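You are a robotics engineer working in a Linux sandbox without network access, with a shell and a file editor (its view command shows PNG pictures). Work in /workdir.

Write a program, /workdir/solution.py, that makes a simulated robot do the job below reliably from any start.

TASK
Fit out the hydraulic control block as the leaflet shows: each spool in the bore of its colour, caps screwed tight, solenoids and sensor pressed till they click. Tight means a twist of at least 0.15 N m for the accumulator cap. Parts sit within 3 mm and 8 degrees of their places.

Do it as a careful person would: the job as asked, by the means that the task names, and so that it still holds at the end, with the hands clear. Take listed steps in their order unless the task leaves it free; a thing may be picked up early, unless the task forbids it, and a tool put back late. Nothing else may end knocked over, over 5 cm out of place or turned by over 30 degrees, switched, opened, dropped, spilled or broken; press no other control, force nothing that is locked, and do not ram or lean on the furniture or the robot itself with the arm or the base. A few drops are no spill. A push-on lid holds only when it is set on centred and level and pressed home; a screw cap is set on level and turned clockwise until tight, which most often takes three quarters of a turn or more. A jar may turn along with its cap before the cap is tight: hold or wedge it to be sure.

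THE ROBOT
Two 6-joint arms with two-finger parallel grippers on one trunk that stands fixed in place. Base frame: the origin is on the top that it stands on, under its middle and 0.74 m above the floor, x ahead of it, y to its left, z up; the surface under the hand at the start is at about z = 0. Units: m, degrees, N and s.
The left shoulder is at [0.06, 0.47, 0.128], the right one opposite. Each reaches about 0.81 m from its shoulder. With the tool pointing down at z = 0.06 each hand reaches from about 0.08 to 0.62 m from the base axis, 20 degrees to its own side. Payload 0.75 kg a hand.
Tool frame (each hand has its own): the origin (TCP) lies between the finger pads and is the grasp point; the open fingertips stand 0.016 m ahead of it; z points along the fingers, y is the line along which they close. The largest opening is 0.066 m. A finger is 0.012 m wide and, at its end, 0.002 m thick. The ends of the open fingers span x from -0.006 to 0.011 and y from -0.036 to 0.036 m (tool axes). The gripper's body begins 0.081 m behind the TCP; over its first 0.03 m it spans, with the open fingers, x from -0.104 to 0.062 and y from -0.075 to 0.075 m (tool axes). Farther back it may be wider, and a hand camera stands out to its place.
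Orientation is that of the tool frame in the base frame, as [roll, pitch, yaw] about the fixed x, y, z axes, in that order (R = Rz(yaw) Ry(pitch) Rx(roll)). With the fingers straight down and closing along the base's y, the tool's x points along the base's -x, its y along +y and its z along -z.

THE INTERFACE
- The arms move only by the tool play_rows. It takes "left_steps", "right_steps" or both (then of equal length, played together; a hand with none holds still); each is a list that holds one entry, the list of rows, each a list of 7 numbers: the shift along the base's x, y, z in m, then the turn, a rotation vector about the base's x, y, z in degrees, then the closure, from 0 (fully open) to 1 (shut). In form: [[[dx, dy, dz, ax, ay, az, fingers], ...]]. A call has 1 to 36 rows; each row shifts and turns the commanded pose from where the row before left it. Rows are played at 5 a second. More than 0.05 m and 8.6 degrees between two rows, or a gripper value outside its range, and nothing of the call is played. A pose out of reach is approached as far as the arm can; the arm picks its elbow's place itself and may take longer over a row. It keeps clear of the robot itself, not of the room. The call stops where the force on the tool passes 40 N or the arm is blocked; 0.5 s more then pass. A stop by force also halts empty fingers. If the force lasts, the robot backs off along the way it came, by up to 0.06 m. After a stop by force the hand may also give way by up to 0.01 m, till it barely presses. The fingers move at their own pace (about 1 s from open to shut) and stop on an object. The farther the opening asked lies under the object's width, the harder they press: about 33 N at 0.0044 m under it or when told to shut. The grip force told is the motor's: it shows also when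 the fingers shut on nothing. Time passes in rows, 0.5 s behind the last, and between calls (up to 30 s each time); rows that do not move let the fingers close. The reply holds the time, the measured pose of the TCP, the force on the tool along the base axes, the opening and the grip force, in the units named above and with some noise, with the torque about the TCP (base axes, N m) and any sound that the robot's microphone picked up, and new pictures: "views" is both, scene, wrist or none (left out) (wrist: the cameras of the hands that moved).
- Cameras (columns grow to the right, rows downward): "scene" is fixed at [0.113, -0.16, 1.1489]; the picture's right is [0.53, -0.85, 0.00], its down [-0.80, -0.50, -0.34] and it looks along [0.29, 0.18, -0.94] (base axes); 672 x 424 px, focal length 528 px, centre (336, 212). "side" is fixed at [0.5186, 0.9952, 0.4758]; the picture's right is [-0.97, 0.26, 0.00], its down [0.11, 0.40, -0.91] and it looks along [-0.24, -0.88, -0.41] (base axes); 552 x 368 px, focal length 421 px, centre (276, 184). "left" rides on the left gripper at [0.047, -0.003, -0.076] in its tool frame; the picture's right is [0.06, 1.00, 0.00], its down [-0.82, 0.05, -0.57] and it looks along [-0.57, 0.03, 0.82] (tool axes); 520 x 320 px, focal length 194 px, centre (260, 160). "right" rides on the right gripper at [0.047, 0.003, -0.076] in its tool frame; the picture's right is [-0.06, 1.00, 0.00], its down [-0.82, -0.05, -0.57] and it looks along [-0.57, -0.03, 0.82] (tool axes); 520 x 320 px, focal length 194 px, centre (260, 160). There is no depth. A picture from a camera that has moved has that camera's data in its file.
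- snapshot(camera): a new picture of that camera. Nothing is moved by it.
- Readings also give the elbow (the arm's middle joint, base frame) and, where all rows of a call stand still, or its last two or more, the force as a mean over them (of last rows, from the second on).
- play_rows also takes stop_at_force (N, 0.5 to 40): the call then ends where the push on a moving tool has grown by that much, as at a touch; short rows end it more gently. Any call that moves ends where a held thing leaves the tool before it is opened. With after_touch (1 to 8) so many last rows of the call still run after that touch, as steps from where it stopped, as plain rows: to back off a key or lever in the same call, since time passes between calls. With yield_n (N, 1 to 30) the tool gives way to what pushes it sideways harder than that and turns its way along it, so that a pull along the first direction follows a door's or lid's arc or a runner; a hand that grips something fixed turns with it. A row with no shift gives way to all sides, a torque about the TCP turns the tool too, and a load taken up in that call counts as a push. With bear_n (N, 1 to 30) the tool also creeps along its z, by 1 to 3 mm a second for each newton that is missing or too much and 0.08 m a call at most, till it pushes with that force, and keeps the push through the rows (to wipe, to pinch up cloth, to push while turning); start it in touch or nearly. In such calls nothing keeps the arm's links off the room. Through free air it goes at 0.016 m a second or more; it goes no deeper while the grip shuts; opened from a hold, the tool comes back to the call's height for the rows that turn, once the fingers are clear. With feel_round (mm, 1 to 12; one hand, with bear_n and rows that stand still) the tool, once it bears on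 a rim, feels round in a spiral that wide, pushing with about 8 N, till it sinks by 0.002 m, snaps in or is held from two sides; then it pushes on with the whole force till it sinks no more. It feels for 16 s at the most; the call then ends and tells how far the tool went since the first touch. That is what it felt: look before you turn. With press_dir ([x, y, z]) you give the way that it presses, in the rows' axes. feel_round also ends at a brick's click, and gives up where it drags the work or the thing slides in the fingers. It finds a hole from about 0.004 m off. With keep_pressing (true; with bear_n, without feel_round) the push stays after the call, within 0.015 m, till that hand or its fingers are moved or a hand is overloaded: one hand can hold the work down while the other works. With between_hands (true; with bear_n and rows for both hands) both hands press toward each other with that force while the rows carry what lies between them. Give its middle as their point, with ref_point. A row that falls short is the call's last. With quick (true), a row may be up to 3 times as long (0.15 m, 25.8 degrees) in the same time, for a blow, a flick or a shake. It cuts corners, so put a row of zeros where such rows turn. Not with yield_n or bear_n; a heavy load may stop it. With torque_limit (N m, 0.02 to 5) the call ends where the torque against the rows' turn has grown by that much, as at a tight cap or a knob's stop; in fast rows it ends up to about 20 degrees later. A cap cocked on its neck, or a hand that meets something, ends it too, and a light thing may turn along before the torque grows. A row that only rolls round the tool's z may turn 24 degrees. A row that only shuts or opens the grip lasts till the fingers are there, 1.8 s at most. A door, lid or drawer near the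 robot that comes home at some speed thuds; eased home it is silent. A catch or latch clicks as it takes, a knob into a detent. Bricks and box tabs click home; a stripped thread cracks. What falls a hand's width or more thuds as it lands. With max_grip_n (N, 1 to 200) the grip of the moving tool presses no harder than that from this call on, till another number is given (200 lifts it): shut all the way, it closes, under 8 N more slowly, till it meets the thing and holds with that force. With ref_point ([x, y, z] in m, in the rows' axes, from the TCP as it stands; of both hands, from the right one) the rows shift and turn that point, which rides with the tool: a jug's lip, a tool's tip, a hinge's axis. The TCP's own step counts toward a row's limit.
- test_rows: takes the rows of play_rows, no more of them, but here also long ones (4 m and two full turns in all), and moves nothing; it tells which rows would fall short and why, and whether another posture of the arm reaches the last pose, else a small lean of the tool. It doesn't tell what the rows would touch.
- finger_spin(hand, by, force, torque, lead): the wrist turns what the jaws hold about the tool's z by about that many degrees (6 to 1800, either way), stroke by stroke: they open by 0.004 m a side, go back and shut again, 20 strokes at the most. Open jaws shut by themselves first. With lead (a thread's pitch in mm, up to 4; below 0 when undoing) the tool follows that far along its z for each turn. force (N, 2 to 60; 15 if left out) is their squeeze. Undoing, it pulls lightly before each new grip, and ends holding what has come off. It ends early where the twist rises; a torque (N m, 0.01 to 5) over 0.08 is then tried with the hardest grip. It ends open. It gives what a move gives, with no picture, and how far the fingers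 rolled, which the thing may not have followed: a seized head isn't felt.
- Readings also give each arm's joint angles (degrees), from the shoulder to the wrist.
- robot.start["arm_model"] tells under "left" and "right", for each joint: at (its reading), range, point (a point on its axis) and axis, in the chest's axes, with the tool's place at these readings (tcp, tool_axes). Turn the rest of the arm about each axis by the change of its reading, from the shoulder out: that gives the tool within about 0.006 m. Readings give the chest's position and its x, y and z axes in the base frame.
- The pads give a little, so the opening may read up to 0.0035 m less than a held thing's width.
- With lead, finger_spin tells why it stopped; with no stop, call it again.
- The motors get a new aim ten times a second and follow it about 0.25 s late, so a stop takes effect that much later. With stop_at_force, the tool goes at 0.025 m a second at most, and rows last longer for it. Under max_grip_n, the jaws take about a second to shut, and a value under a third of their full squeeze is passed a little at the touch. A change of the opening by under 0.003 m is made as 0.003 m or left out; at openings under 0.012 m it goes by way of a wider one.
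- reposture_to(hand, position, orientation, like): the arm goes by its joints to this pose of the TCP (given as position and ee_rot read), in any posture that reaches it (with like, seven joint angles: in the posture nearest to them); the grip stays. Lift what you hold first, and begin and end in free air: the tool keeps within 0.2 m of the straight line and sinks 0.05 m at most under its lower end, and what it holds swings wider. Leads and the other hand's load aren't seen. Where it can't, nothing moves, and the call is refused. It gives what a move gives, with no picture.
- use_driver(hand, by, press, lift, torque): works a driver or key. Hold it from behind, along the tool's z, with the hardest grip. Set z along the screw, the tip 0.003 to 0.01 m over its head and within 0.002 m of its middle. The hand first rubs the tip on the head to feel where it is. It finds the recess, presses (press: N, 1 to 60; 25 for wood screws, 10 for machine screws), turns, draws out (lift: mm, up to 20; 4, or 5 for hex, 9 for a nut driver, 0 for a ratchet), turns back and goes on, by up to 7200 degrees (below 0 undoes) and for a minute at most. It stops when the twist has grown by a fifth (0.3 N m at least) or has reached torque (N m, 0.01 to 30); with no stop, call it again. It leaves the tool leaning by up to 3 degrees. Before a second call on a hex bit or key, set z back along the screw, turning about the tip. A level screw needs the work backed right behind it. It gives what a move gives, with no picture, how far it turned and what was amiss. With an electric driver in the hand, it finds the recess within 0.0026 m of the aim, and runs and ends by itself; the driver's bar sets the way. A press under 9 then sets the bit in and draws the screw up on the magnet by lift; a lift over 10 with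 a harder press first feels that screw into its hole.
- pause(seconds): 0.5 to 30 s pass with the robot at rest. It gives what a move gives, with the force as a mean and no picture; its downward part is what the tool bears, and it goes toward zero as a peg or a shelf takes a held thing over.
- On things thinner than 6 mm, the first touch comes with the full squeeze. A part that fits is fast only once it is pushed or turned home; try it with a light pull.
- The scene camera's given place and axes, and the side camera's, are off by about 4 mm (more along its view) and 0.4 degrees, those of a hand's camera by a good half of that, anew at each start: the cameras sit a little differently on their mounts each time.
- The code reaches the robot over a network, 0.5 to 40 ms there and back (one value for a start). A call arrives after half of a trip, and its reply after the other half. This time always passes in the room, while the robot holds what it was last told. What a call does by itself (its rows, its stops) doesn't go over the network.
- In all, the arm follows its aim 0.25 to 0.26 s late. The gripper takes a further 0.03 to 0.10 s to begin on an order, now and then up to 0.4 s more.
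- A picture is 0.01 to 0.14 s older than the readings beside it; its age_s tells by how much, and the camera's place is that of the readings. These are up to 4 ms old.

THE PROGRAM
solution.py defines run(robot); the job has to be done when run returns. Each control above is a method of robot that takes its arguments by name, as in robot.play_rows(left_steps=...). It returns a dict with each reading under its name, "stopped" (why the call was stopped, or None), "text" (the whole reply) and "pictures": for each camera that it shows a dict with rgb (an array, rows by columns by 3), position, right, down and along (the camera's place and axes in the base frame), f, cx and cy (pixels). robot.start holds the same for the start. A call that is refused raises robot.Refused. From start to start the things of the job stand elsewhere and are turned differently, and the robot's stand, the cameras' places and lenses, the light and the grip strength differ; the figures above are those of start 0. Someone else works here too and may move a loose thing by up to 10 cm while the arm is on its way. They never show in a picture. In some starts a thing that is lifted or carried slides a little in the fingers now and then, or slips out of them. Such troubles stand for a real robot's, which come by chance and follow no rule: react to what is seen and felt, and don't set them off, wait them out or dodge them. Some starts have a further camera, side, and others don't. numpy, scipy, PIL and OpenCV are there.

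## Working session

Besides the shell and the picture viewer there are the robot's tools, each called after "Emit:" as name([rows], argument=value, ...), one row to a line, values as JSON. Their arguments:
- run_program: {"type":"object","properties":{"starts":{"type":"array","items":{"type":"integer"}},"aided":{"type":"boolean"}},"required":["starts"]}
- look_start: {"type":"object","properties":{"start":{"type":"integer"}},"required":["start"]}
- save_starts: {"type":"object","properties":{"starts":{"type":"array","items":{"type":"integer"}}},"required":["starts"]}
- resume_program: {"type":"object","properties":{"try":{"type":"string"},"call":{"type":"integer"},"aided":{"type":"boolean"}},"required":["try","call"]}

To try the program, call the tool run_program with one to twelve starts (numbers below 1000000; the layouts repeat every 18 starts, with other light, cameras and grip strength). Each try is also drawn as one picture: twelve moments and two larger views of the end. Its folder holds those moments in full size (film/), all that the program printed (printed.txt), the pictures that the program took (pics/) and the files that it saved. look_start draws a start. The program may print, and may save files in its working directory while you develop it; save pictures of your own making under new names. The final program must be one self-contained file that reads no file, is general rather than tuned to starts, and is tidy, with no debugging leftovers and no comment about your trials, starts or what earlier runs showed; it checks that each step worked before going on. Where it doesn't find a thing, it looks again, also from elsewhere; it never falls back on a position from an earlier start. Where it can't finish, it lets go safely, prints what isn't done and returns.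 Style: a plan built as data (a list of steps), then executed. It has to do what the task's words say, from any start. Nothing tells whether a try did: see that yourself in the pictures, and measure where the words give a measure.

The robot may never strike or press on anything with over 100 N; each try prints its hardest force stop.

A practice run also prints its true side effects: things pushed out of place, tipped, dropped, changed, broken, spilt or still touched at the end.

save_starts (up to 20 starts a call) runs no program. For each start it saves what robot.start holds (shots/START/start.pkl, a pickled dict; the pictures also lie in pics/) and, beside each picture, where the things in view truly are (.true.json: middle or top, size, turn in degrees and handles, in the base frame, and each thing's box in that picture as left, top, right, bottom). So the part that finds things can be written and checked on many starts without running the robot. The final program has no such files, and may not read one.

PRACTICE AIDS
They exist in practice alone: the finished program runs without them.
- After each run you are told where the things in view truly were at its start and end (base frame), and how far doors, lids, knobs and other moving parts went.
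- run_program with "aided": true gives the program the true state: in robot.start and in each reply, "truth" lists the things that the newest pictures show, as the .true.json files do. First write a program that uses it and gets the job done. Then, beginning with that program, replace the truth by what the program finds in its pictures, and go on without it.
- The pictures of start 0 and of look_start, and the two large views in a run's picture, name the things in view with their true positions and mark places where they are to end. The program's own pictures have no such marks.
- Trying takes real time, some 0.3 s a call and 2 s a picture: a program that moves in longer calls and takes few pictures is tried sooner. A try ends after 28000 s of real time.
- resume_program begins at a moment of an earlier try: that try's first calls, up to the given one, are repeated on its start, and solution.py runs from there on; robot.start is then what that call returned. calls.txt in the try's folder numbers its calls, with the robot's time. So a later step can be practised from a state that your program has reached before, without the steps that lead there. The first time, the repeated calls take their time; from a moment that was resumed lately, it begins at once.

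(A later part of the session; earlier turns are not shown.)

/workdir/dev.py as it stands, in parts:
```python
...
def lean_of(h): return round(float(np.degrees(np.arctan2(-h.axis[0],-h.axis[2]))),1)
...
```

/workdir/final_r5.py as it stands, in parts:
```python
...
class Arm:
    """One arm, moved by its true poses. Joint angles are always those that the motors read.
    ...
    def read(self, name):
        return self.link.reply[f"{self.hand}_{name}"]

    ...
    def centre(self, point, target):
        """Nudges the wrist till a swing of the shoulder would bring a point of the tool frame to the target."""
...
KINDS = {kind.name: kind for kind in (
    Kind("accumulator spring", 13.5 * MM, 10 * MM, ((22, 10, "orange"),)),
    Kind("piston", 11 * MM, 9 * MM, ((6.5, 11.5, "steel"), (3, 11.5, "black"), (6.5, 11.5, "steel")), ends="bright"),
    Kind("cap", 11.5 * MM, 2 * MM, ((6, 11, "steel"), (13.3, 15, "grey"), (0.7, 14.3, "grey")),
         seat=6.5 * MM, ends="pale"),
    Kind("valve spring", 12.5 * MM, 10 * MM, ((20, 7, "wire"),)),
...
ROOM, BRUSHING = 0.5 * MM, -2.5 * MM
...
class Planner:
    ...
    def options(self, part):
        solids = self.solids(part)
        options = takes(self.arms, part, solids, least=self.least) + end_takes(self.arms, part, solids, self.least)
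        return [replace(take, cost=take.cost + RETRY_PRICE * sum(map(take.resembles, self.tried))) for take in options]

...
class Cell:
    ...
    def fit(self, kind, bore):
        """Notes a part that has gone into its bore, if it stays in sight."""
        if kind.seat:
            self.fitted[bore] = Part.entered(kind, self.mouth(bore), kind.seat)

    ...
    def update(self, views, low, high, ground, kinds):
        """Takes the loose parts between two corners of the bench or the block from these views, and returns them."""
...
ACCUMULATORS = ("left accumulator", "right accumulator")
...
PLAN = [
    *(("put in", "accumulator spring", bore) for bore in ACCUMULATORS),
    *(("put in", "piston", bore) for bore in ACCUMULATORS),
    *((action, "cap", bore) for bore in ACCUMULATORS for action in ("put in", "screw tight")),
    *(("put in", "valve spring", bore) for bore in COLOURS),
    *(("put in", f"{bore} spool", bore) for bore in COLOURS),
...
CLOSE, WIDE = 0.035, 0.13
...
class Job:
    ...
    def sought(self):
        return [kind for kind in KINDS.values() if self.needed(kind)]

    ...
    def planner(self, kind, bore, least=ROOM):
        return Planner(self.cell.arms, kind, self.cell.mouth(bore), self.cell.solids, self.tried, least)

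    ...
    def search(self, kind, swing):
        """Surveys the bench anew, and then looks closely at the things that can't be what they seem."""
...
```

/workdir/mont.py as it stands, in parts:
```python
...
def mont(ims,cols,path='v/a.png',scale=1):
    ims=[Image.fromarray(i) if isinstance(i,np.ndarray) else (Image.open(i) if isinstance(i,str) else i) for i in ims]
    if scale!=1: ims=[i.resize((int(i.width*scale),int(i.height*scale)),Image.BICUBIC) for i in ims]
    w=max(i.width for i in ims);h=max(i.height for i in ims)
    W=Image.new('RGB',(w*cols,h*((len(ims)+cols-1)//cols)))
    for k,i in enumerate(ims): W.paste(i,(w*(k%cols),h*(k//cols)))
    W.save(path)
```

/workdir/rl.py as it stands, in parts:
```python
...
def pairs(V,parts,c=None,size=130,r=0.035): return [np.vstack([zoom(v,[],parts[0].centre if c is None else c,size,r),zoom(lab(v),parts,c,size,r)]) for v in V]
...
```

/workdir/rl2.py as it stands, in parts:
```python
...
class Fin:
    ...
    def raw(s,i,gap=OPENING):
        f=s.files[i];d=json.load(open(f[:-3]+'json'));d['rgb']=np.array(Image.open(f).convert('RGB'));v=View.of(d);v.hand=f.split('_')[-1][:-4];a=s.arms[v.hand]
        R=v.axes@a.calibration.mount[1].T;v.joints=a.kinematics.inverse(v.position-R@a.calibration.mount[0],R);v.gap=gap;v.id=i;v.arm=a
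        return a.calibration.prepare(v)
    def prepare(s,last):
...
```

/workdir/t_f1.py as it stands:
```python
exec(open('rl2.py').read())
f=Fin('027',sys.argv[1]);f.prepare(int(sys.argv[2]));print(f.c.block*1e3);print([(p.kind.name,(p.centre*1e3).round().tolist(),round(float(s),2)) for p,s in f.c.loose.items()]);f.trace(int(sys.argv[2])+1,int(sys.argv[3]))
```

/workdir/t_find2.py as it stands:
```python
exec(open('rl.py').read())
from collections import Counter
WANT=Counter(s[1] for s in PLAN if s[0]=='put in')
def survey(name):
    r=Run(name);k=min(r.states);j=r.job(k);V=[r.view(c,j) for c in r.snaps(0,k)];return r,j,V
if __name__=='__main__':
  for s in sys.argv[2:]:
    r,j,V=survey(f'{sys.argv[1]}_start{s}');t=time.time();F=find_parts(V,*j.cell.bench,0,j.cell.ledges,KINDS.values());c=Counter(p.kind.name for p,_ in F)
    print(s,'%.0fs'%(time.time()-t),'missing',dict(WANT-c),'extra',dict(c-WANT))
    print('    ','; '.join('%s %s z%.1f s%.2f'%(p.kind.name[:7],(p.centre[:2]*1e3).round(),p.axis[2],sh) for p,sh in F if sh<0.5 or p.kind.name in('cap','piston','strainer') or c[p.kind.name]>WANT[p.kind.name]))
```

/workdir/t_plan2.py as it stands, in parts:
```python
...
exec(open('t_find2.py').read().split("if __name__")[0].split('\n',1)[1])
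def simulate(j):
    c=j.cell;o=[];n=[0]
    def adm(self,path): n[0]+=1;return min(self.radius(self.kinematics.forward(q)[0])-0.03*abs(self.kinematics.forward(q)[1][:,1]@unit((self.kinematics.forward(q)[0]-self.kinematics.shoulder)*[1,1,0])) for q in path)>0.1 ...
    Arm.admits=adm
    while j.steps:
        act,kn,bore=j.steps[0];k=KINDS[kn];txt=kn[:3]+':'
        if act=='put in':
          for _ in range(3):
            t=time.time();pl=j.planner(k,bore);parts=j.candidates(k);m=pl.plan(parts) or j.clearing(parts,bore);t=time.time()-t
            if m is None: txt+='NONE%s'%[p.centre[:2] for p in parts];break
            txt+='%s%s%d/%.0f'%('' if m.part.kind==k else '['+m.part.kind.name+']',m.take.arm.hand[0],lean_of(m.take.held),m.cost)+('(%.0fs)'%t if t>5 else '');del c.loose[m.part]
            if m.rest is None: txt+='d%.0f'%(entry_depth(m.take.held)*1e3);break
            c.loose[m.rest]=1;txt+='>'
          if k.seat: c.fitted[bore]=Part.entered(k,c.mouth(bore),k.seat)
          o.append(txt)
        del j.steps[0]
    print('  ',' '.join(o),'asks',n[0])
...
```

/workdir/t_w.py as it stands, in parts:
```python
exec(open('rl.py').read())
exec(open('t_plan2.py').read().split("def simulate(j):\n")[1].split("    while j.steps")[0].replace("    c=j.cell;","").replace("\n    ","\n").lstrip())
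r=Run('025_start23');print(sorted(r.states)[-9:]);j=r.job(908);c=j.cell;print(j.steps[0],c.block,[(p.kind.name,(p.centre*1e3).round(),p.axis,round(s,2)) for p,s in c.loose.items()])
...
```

View /workdir/v/a.png

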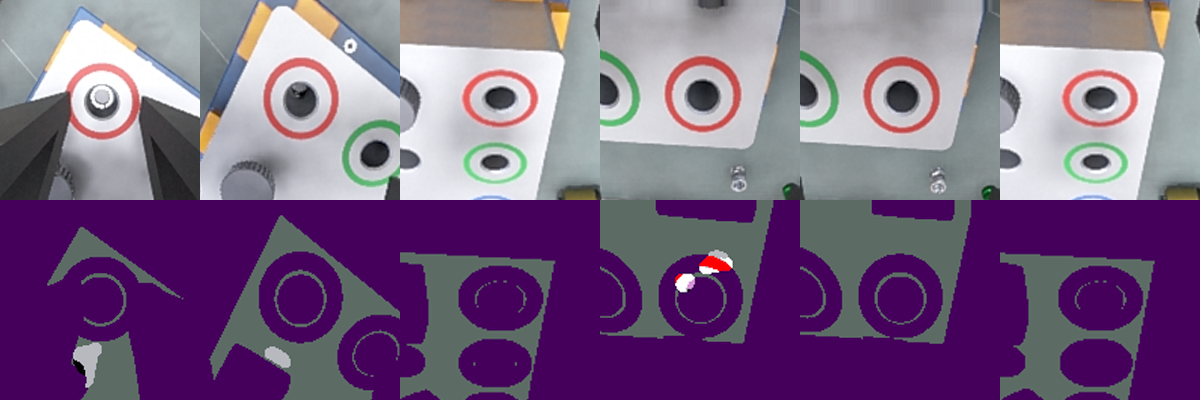

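```bash
cd /workdir; python3 t_f1.py 59 149 1000 | cut -c1-9000 | tail -n 2
```

```text
[('green spool', [397.0, 349.0, 17.0], 0.89), ('blue spool', [117.0, 204.0, 18.0], 0.88), ('cap', [115.0, -27.0, 10.0], 0.76), ('gold spool', [180.0, 121.0, 17.0], 0.86), ('cap', [503.0, -286.0, 9.0], 0.65), ('accumulator spring', [438.0, 374.0, 11.0], 0.85), ('strainer', [443.0, -236.0, 18.0], 0.73), ('sensor', [410.0, -393.0, 9.0], 0.79), ('solenoid', [159.0, -171.0, 14.0], 0.51), ('accumulator spring', [139.0, 274.0, 11.0], 0.83), ('solenoid', [163.0, -219.0, 19.0], 0.54), ('solenoid', [322.0, -104.0, 14.0], 0.57), ('piston', [447.0, 142.0, 7.0], 0.71), ('piston', [177.0, 17.0, 8.0], 0.72), ('solenoid', [264.0, -374.0, 17.0], 0.48), ('valve spring', [155.0, 70.0, 11.0], 0.87), ('valve spring', [459.0, 294.0, 10.0], 0.83), ('valve spring', [83.0, 173.0, 10.0], 0.86), ('valve spring', [46.0, 301.0, 10.0], 0.86), ('red spool', [118.0, 357.0, 17.0], 0.66), ('piston', [-42.0, 667.0, 12.0], 0.4), ('cap', [66.0, -348.0, 15.0], 0.47), ('piston', [14.0, 627.0, 11.0], 0.28)]
152 l [137 271  80] tilt20 | 154 l [199 308  96] tilt45 | 158 l [141 266  58] tilt20 | 163 l [260 116 124] tilt19 | 173 l [261 115 125] tilt19 | 177 l [427 374  91] tilt20 | 179 l [444 364  92] tilt20 | 182 l [443 375  59] tilt11 | 188 l [258 -26 124] tilt10 | 198 l [258 -26 125] tilt10 | 201 l [438 135  88] tilt20 | 204 l [448 153  89] tilt20 | 207 l [450 138  53] tilt10 | 212 l [259 117 124] tilt12 | 215 l [337 447 200] tilt2 | 217 l [260 115 125] tilt18 | 229 l [420 113  58] tilt18 | 235 l [421 103  80] tilt1 | 238 l [421 188  93] tilt45 | 241 l [424 117  55] tilt11 | 246 l [259 117 124] tilt14 | 249 l [338 447 200] tilt2 | 251 l [259 116 125] tilt20 | 258 l [337 448 200] tilt2 | 266 l [235 275  95] tilt0 | 268 l [310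 180 134] tilt0 | 270 l [393 139  96] tilt0 | 274 l [379 325  95] tilt0 | 276 l [439 235  96] tilt0 | 278 l [132 295 190] tilt12 | 280 l [173 191 190] tilt3 | 282 l [210  98 190] tilt5 | 284 l [241  24 191] tilt20 | 287 l [428 162 183] tilt19 | 289 l [367 214 189] tilt5 | 291 l [291 278 190] tilt3 | 293 l [206 348 190] tilt12 | 295 l [357 418 191] tilt3 | 297 l [246 437 191] tilt12 | 299 l [343 573 190] tilt3 | 301 l [239 534 191] tilt12 | 303 l [181 614 189] tilt12 | 305 l [437 606 190] tilt5 | 308 l [512 634 190] tilt20 | 310 l [454 400 189] tilt5 | 312 l [533 386 191] tilt20 | 315 r [ 356 -418  192] tilt2 | 317 r [ 247 -437  192] tilt12 | 319 r [ 344 -572  191] tilt3 | 321 r [ 239 -535  191] tilt12 | 323 r [ 184 -616  191] tilt12 | 325 r [ 436 -606  191] tilt5 | 327 r [ 511 -635  191] tilt20 | 330 r [ 454 -400  190] tilt5 | 332 r [ 533 -386  192] tilt20 | 334 r [ 290 -277  191] tilt3 | 336 r [ 206 -348  191] tilt12 | 338 r [ 173 -192  192] tilt2 | 340 r [ 130 -294  191] tilt12 | 342 r [211 -99 192] tilt5 | 344 r [240 -25 192] tilt20 | 346 r [ 426 -163  189] tilt20 | 348 r [ 366 -213  191] tilt5 | 352 l [176  28  89] tilt20 | 354 l [188  11  88] tilt20 | 358 l [180  18  55] tilt10 | 364 l [260 119 124] tilt14 | 366 l [337 449 200] tilt2 | 368 l [258 117 124] tilt20 | 375 l [338 447 200] tilt2 | 377 l [259 118 124] tilt21 | 391 l [164 183  56] tilt20 | 393 l [338 448 202] tilt2 | 395 l [164 182  55] tilt21 | 402 l [179 179  87] tilt0 | 405 l [221 214  93] tilt45 | 408 l [157 168  56] tilt10 | 413 l [259 118 124] tilt13 | 416 l [337 448 200] tilt2 | 418 l [260 114 124] tilt24 | 428 l [337 447 200] tilt2 | 430 l [261 114 124] tilt24 | 441 l [425 128  54] tilt24 | 447 l [436 128  87] tilt0 | 449 l [421 189  93] tilt45 | 452 l [423 113  57] tilt1 | 458 l [257 120 123] tilt1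 | 469 l [258 120 124] tilt1 | 472 l [ 51 234  94] tilt45 | 474 l [162 309 191] tilt12 | 476 l [220 214 191] tilt3 | 478 l [273 131 190] tilt5 | 480 l [315  62 191] tilt20 | 483 l [477 230 185] tilt20 | 485 l [407 271 189] tilt5 | 487 l [320 320 190] tilt3 | 489 l [225 375 190] tilt12 | 491 l [361 470 191] tilt3 | 493 l [250 470 190] tilt12 | 495 l [321 620 190] tilt3 | 497 l [225 564 190] tilt12 | 499 l [461 470 190] tilt5 | 501 l [541 470 190] tilt20 | 504 r [ 360 -470  192] tilt2 | 506 r [ 251 -470  191] tilt12 | 508 r [ 322 -620  191] tilt3 | 510 r [ 226 -565  191] tilt12 | 512 r [ 157 -635  191] tilt12 | 514 r [ 460 -471  192] tilt5 | 516 r [ 540 -470  192] tilt20 | 519 r [ 320 -320  191] tilt3 | 521 r [ 225 -375  192] tilt12 | 523 r [ 161 -309  192] tilt12 | 525 r [ 220 -216  192] tilt3 | 527 r [ 271 -131  192] tilt5 | 529 r [315 -64 192] tilt20 | 531 r [ 475 -230  191] tilt20 | 533 r [ 407 -271  190] tilt5 | 538 l [ 50 233  93] tilt45 | 540 l [189 329 191] tilt12 | 542 l [263 246 190] tilt3 | 544 l [328 172 190] tilt5 | 546 l [383 114 191] tilt20 | 548 l [512 306 185] tilt20 | 550 l [436 334 190] tilt5 | 552 l [342 368 191] tilt3 | 554 l [238 405 190] tilt12 | 556 l [356 522 191] tilt3 | 558 l [246 502 191] tilt12 | 560 l [207 593 191] tilt12 | 562 l [454 539 190] tilt5 | 564 l [534 553 188] tilt20 | 567 r [ 357 -521  192] tilt3 | 569 r [ 248 -503  191] tilt12 | 571 r [ 207 -592  191] tilt12 | 574 r [ 455 -539  191] tilt5 | 576 r [ 532 -553  191] tilt20 | 578 r [ 342 -368  191] tilt3 | 580 r [ 238 -405  191] tilt12 | 582 r [ 187 -329  191] tilt12 | 584 r [ 261 -248  192] tilt3 | 586 r [ 327 -173  193] tilt5 | 588 r [ 381 -114  192] tilt20 | 590 r [ 512 -306  192] tilt20 | 592 r [ 435 -333  190] tilt5 | 597 l [ 51 232  93] tilt45 | 600 l [-19 230  51] tilt50 | 608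 l [ 42 228  98] tilt45 | 610 l [ 71 229 117] tilt45 | 612 l [ 95 229 135] tilt45 | 614 l [120 230 151] tilt45 | 616 l [ 80 169 134] tilt45 | 618 l [ 58 180 117] tilt45 | 621 l [ -9 231  53] tilt51 | 626 l [423 -12  51] tilt51 | 632 r [416 -26  84] tilt20 | 634 r [451 -75  93] tilt45 | 638 r [416 -22  59] tilt11 | 644 r [255 -22 125] tilt11 | 656 r [256 -21 129] tilt10 | 661 l [175   8  96] tilt45 | 663 l [185 -26  97] tilt45 | 666 l [119 -24  57] tilt30 | 672 l [255 125 128] tilt30 | 677 l [256 125 130] tilt30 | 719 r [ 497 -286   85] tilt20 | 721 r [ 508 -281   85] tilt20 | 725 r [ 506 -282   59] tilt9 | 730 r [256 -23 134] tilt9 | 738 r [254 -24 135] tilt9 | 792 l [161  80  90] tilt20 | 794 l [165  64  90] tilt20 | 798 l [158  69  58] tilt10 | 803 l [315 118 123] tilt9 | 815 l [314 118 124] tilt9 | 829 l [451 298  88] tilt20 | 831 l [470 299  90] tilt20 | 834 l [459 289  56] tilt10 | 839 l [313  68 124] tilt12 | 851 l [313  68 123] tilt12 | 865 l [106 267  94] tilt45 | 886 l [ 60 292  54] tilt30 | 891 l [320  25 123] tilt27 | 893 l [338 446 199] tilt2 | 895 l [319  24 125] tilt28 | 907 l [320  24 124] tilt28 | 910 l [ 92 175 113] tilt20 | 912 l [130 127  93] tilt45 | 915 l [155 113 112] tilt45 | 917 l [122 133 169] tilt20 | 919 l [167 162 111] tilt45 | 921 l [159 221  92] tilt0 | 923 l [ 97 215 168] tilt20 | 925 l [162 308 190] tilt12 | 927 l [220 214 190] tilt3 | 929 l [274 130 190] tilt5 | 931 l [316  62 191] tilt20 | 933 l [476 230 183] tilt19 | 935 l [407 271 188] tilt5 | 937 l [320 320 189] tilt3 | 939 l [225 376 190] tilt12 | 941 l [361 469 190] tilt3 | 943 l [249 469 190] tilt12 | 945 l [321 619 190] tilt3 | 947 l [225 563 190] tilt12 | 949 l [461 469 190] tilt5 | 951 l [541 470 190] tilt20 | 955 r [ 360 -470  191] tilt3 | 957 r [ 250 -470  190] tilt12 | 959 r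 [ 321 -619  191] tilt3 | 961 r [ 225 -565  191] tilt12 | 963 r [ 158 -636  190] tilt12 | 965 r [ 460 -470  191] tilt5 | 967 r [ 539 -469  191] tilt20 | 969 r [ 321 -320  190] tilt3 | 971 r [ 225 -375  191] tilt12 | 973 r [ 162 -309  190] tilt12 | 975 r [ 219 -216  192] tilt3 | 977 r [ 273 -131  191] tilt5 | 979 r [314 -63 192] tilt20 | 982 r [ 476 -231  190] tilt20 | 984 r [ 407 -271  190] tilt5 | 987 l [287  38 201] tilt0 | 989 l [198  87 144] tilt0 | 991 l [265   7 181] tilt0 | 994 l [283 127 169] tilt45 | 996 l [377  53 151] tilt1 | 1000 r [ 512 -601   94] tilt0 | 
```

```bash
cd /workdir; cat > t_f4.py <<'EOF'
exec(open('rl2.py').read())
f=Fin('027',59);f.prepare(149);c=f.c;j=f.j;k=KINDS['valve spring']
j.steps=PLAN[PLAN.index(('put in','valve spring','gold')):]
for b in ACCUMULATORS: c.fit(KINDS['cap'],b)
c.loose={p:s for p,s in c.loose.items() if p.kind.name not in('cap','piston','accumulator spring') and (p.kind!=k or abs(p.centre[0]-.083)<.01)}
m=np.array([.083,.173,.01]);ims=[]
V=[f.raw(i) for i in (910,912)];F=c.update(V,m[:2]-CLOSE,m[:2]+CLOSE,0,c.sought());ims+=pairs(V,F,m,170,0.04)
V=[f.raw(i) for i in (915,917,919,921,923)];F=c.update(V,m[:2]-WIDE,m[:2]+WIDE,0,c.sought());ims+=pairs(V,F,m,170,0.04)
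mont(ims,7)
exec(open('t_plan2.py').read().split("def simulate")[0].split('\n',2)[2])
def adm(self,path): return True
Arm.admits=adm
for p in F:
    pl=j.planner(p.kind,'gold');o=pl.options(p);print(p.kind.name,p.centre*1e3,[(t.arm.hand[0],lean_of(t.held),round(t.cost,1)) for t in o])
    pl=j.planner(p.kind,'gold',BRUSHING);o=pl.options(p);print('  brush',[(t.arm.hand[0],lean_of(t.held),round(t.cost,1)) for t in o])
EOF
python3 t_f4.py
```

```text
   found blue spool [ 94. 171.  17.] z1.00 s0.89
   found blue spool [ 94. 171.  18.] z1.00 s0.88; gold spool [180. 121.  17.] z1.00 s0.85
blue spool [ 94.33 170.76  17.61] [('l', 20.0, np.float64(0.5)), ('l', -20.0, np.float64(0.3)), ('l', 30.0, np.float64(0.8)), ('l', -30.0, np.float64(0.5)), ('l', 38.0, np.float64(1.0)), ('l', -38.0, np.float64(0.7)), ('l', 45.0, np.float64(1.2)), ('l', -45.0, np.float64(3.0)), ('l', 52.0, np.float64(1.6)), ('l', 60.0, np.float64(5.3)), ('l', -130.0, np.float64(1.3)), ('l', 145.0, np.float64(0.7)), ('l', -145.0, np.float64(0.9))]
  brush [('l', 20.0, np.float64(0.5)), ('l', -20.0, np.float64(0.3)), ('l', 30.0, np.float64(0.8)), ('l', -30.0, np.float64(0.5)), ('l', 38.0, np.float64(1.0)), ('l', -38.0, np.float64(0.7)), ('l', 45.0, np.float64(1.2)), ('l', -45.0, np.float64(3.0)), ('l', 52.0, np.float64(1.6)), ('l', 60.0, np.float64(5.3)), ('l', -130.0, np.float64(1.3)), ('l', 145.0, np.float64(0.7)), ('l', -145.0, np.float64(0.9))]
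gold spool [179.92 120.65  16.78] [('l', -0.0, np.float64(0.0)), ('l', 10.0, np.float64(0.0)), ('l', -10.0, np.float64(0.0)), ('l', 20.0, np.float64(0.3)), ('l', -20.0, np.float64(0.8)), ('l', 30.0, np.float64(1.7)), ('l', -30.0, np.float64(2.0)), ('l', 38.0, np.float64(3.6)), ('l', -38.0, np.float64(3.5)), ('l', 45.0, np.float64(5.2)), ('l', 52.0, np.float64(6.8)), ('l', -130.0, np.float64(6.9)), ('l', 145.0, np.float64(3.0)), ('l', -145.0, np.float64(3.0))]
  brush [('l', -0.0, np.float64(0.0)), ('l', 10.0, np.float64(0.0)), ('l', -10.0, np.float64(0.0)), ('l', 20.0, np.float64(0.3)), ('l', -20.0, np.float64(0.8)), ('l', 30.0, np.float64(1.7)), ('l', -30.0, np.float64(2.0)), ('l', 38.0, np.float64(3.6)), ('l', -38.0, np.float64(3.5)), ('l', 45.0, np.float64(5.2)), ('l', 52.0, np.float64(6.8)), ('l', -130.0, np.float64(6.9)), ('l', 145.0, np.float64(3.0)), ('l', -145.0, np.float64(3.0))]
```

View /workdir/v/a.png

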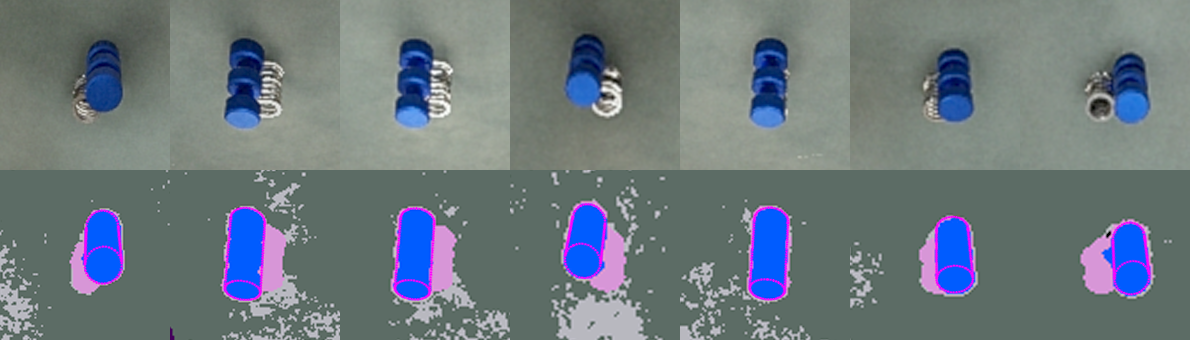

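```bash
cd /workdir; cat > t_pis.py <<'EOF'
import glob,sys,re
for f in sorted(glob.glob('runs/025_start*/out.txt')+glob.glob('runs/026_start*/out.txt')):
    on=False;o=[]
    for l in open(f):
        w=l.split()
        if len(w)<2: continue
        if w[1]=='==':
            if o: print(f[5:-8],' '.join(o)[:330])
            o=[];on="'piston'" in l
        if not on: continue
        if w[1]=='held':
            m=re.search(r'\] (\S+) -> \[(.*?)\] (\S+) ?(true .*)?',l);t=re.search(r'tilt (\S+) \(mine (\d+)',l)
            o.append('%s>%s%s'%(m[1],m[3],'(t%s m%s)'%t.groups() if t else ''))
        if w[1]=='doubted': o.append('D')
        if w[1]=='enter': o.append('E')
        if w[1]=='down': o.append('.')
        if w[1]=='TROUBLE': o.append('!'+w[4]);on=False
EOF
python3 t_pis.py
```

```text
025_start18 -11.6>-12.2(t1 m1) E . . .
025_start18 -10.9>-12.7(t2 m2) E . . . . . .
025_start19 -10.9>-11.8(t1 m1) E . . .
025_start19 -20.1>-19.2(t1 m1) E . . . . . .
025_start20 -1.0>-0.7(t1 m0) E . . . .
025_start20 -17.7>-18.6(t1 m1) E . .
025_start21 -11.7>-12.6(t3 m1) E . .
025_start21 -11.4>-12.3(t2 m1) E . . .
025_start22 -10.3>-11.2(t1 m1) E . .
025_start22 -10.3>-10.9(t0 m1) E . .
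025_start23 -10.9>-11.8(t2 m1) E . .
025_start23 -10.5>-12.0(t1 m2) E . . .
025_start24 -11.1>-12.0(t0 m1) E . .
025_start24 -34.2>-34.2(t2 m0) E . .
025_start25 -11.0>-13.1(t26 m2) E . . . D -11.0>-11.3(t34 m10) -11.3>-14.0(t43 m3) E . . . -11.3>-11.9(t63 m1) D -11.3>-11.9(t54 m10) -11.9>-12.5(t64 m1) E . . . -11.9>-11.6(t86 m0) E . . . -11.9>-11.3(t90 m1) E . . . -11.9>-11.6(t90 m0) E . . . D -11.9>-11.9(t81 m10) -11.9>-11.6(t91 m0) E . . . -11.9>-11.6(t92 m0) E . . . -11.9>-11.6(t91 m
025_start25 -27.4>-27.4(t2 m0) E .
025_start25 !was
025_start25 !was
025_start25 !was
025_start25 !was
025_start25 !was
025_start25 !was
025_start26 -14.0>-14.3(t4 m1) E . . .
025_start26 27.1>27.1(t2 m0) -10.1>-10.7(t2 m0) D -10.1>-11.0(t12 m13) -11.0>-10.4(t2 m1) E . . .
025_start30 -10.9>-11.2(t1 m0) E . . .
025_start30 17.8>16.9(t2 m1) -10.9>-8.5(t1 m3) E . .
025_start32 -19.0>-19.0(t0 m0) D -19.0>-19.0(t18 m18) -19.0>-19.0(t1 m0) E . .
025_start32 -36.3>-34.8(t2 m1) -9.5>-11.6(t1 m2) E . .
025_start35 -11.9>-7.4(t1 m4) D -11.9>-13.1(t12 m14) -13.1>-12.2(t3 m1) E . .
025_start35 -20.4>-20.1(t1 m0) E . . .
026_start36 -10.9>-19.0 D -10.9>-19.0 -19.0>-19.0 E . . . D -19.0>-19.3 -19.3>-19.3 E . . . . . .
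026_start36 -11.9>-14.9 D -11.9>-19.4 -19.4>-18.2 E . . . D -19.4>-19.4 -19.4>-19.1 E . . . !didn't
026_start36 -12.4>-21.4 D -12.4>-16.9 -16.9>-20.2 E . . . .
026_start37 -13.6>-17.8 E . .
026_start37 -18.9>-18.9 E . . . .
026_start41 -11.4>-15.6 D -11.4>-15.9 -15.9>-16.8 E . .
026_start41 -13.1>-17.0 E . . .
026_start43 -10.5>-15.9 E . . .
026_start43 -29.3>-29.0 E .
026_start44 -12.8>-18.8 D -12.8>-17.3 -17.3>-18.8 E .
026_start44 29.0>29.3 -13.5>-18.3 E . . .
026_start45 -19.4>-19.1 E . . .
026_start45 36.9>36.9 -12.2>-14.6 D -12.2>-12.5 -12.5>-14.9 E . .
026_start46 -15.3>-17.1 E . . .
026_start46 -12.6>-18.6 E . .
026_start47 -13.5>-16.5 D -13.5>-17.4 -17.4>-17.4 E . . .
026_start47 -22.0>-22.0 E . . . .
026_start49 -11.8>-17.2 D -11.8>-18.7 -18.7>-19.6 E . . . . !has
026_start49 -13.6>-20.5 D -13.6>-18.1 -18.1>-18.4 E . . .
026_start49 -10.7>-19.7 D -10.7>-17.6 -17.6>-17.6 E . . .
026_start50 -19.0>-19.0 E . .
026_start50 -35.6>-35.6 -11.5>-19.3 D -11.5>-11.5 -11.5>-18.4 E . . .
026_start51 -11.7>-19.2 E . .
026_start51 -28.8>-28.8 E .
026_start52 -12.9>-18.3 E . . .
026_start52 18.6>17.4 -12.2>-17.0 D -12.2>-17.3 -17.3>-17.3 E . .
```

```bash
cd /workdir; wc -l src/*.py; ls
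```

```text
   144 src/a_geom.py
   122 src/b_block.py
   126 src/c_calib.py
   101 src/c_space.py
   269 src/d_arm.py
   149 src/e_parts.py
    67 src/f_colour.py
    82 src/g_bench.py
   356 src/h_find.py
   209 src/i_plan.py
   235 src/j_cell.py
   443 src/k_job.py
  2303 total
base0.py
build.py
cal0.py
cams003.pkl
dev.py
dev_base.py
e10.py
e11.py
e12.py
e13.py
e6.py
e8.py
e9.py
e_tmp.py
ed.py
exp_base.py
final_r5.py
fit1.py
fit2.py
fit3.py
hull.npy
kin.py
lib.py
lint.py
mech.py
mont.py
o1.txt
o2.txt
par.sh
pics
rect.py
rl.py
rl2.py
runs
sfm.py
shots
so.sh
solution.py
src
src_026
start0
t1.py
t2.py
t_a.py
t_b.py
t_base.py
t_bel.py
t_block.py
t_c.py
t_cal.py
t_clear.py
t_close.py
t_col.py
t_dbg.py
t_ent.py
t_f1.py
t_f2.py
t_f3.py
t_f4.py
t_find.py
t_find2.py
t_fr.py
t_fric.py
t_furn.py
t_held.py
t_held2.py
t_held3.py
t_held4.py
t_held5.py
t_held6.py
t_lag.py
t_lag2.py
t_lean.py
t_lean2.py
t_lean3.py
t_lean4.py
t_lean5.py
t_ly.py
t_ly2.py
t_ly3.py
t_map.py
t_model.py
t_pis.py
t_plan.py
t_plan0.py
t_plan2.py
t_prep.py
t_recal.py
t_riv.py
t_roll.py
t_set.py
t_shape.py
t_smoke.py
t_str.py
t_str2.py
t_str3.py
t_str4.py
t_tab.py
t_top.py
t_w.py
t_w2.py
t_way.py
util.py
v
x1.py
x2.py
x3.py
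```

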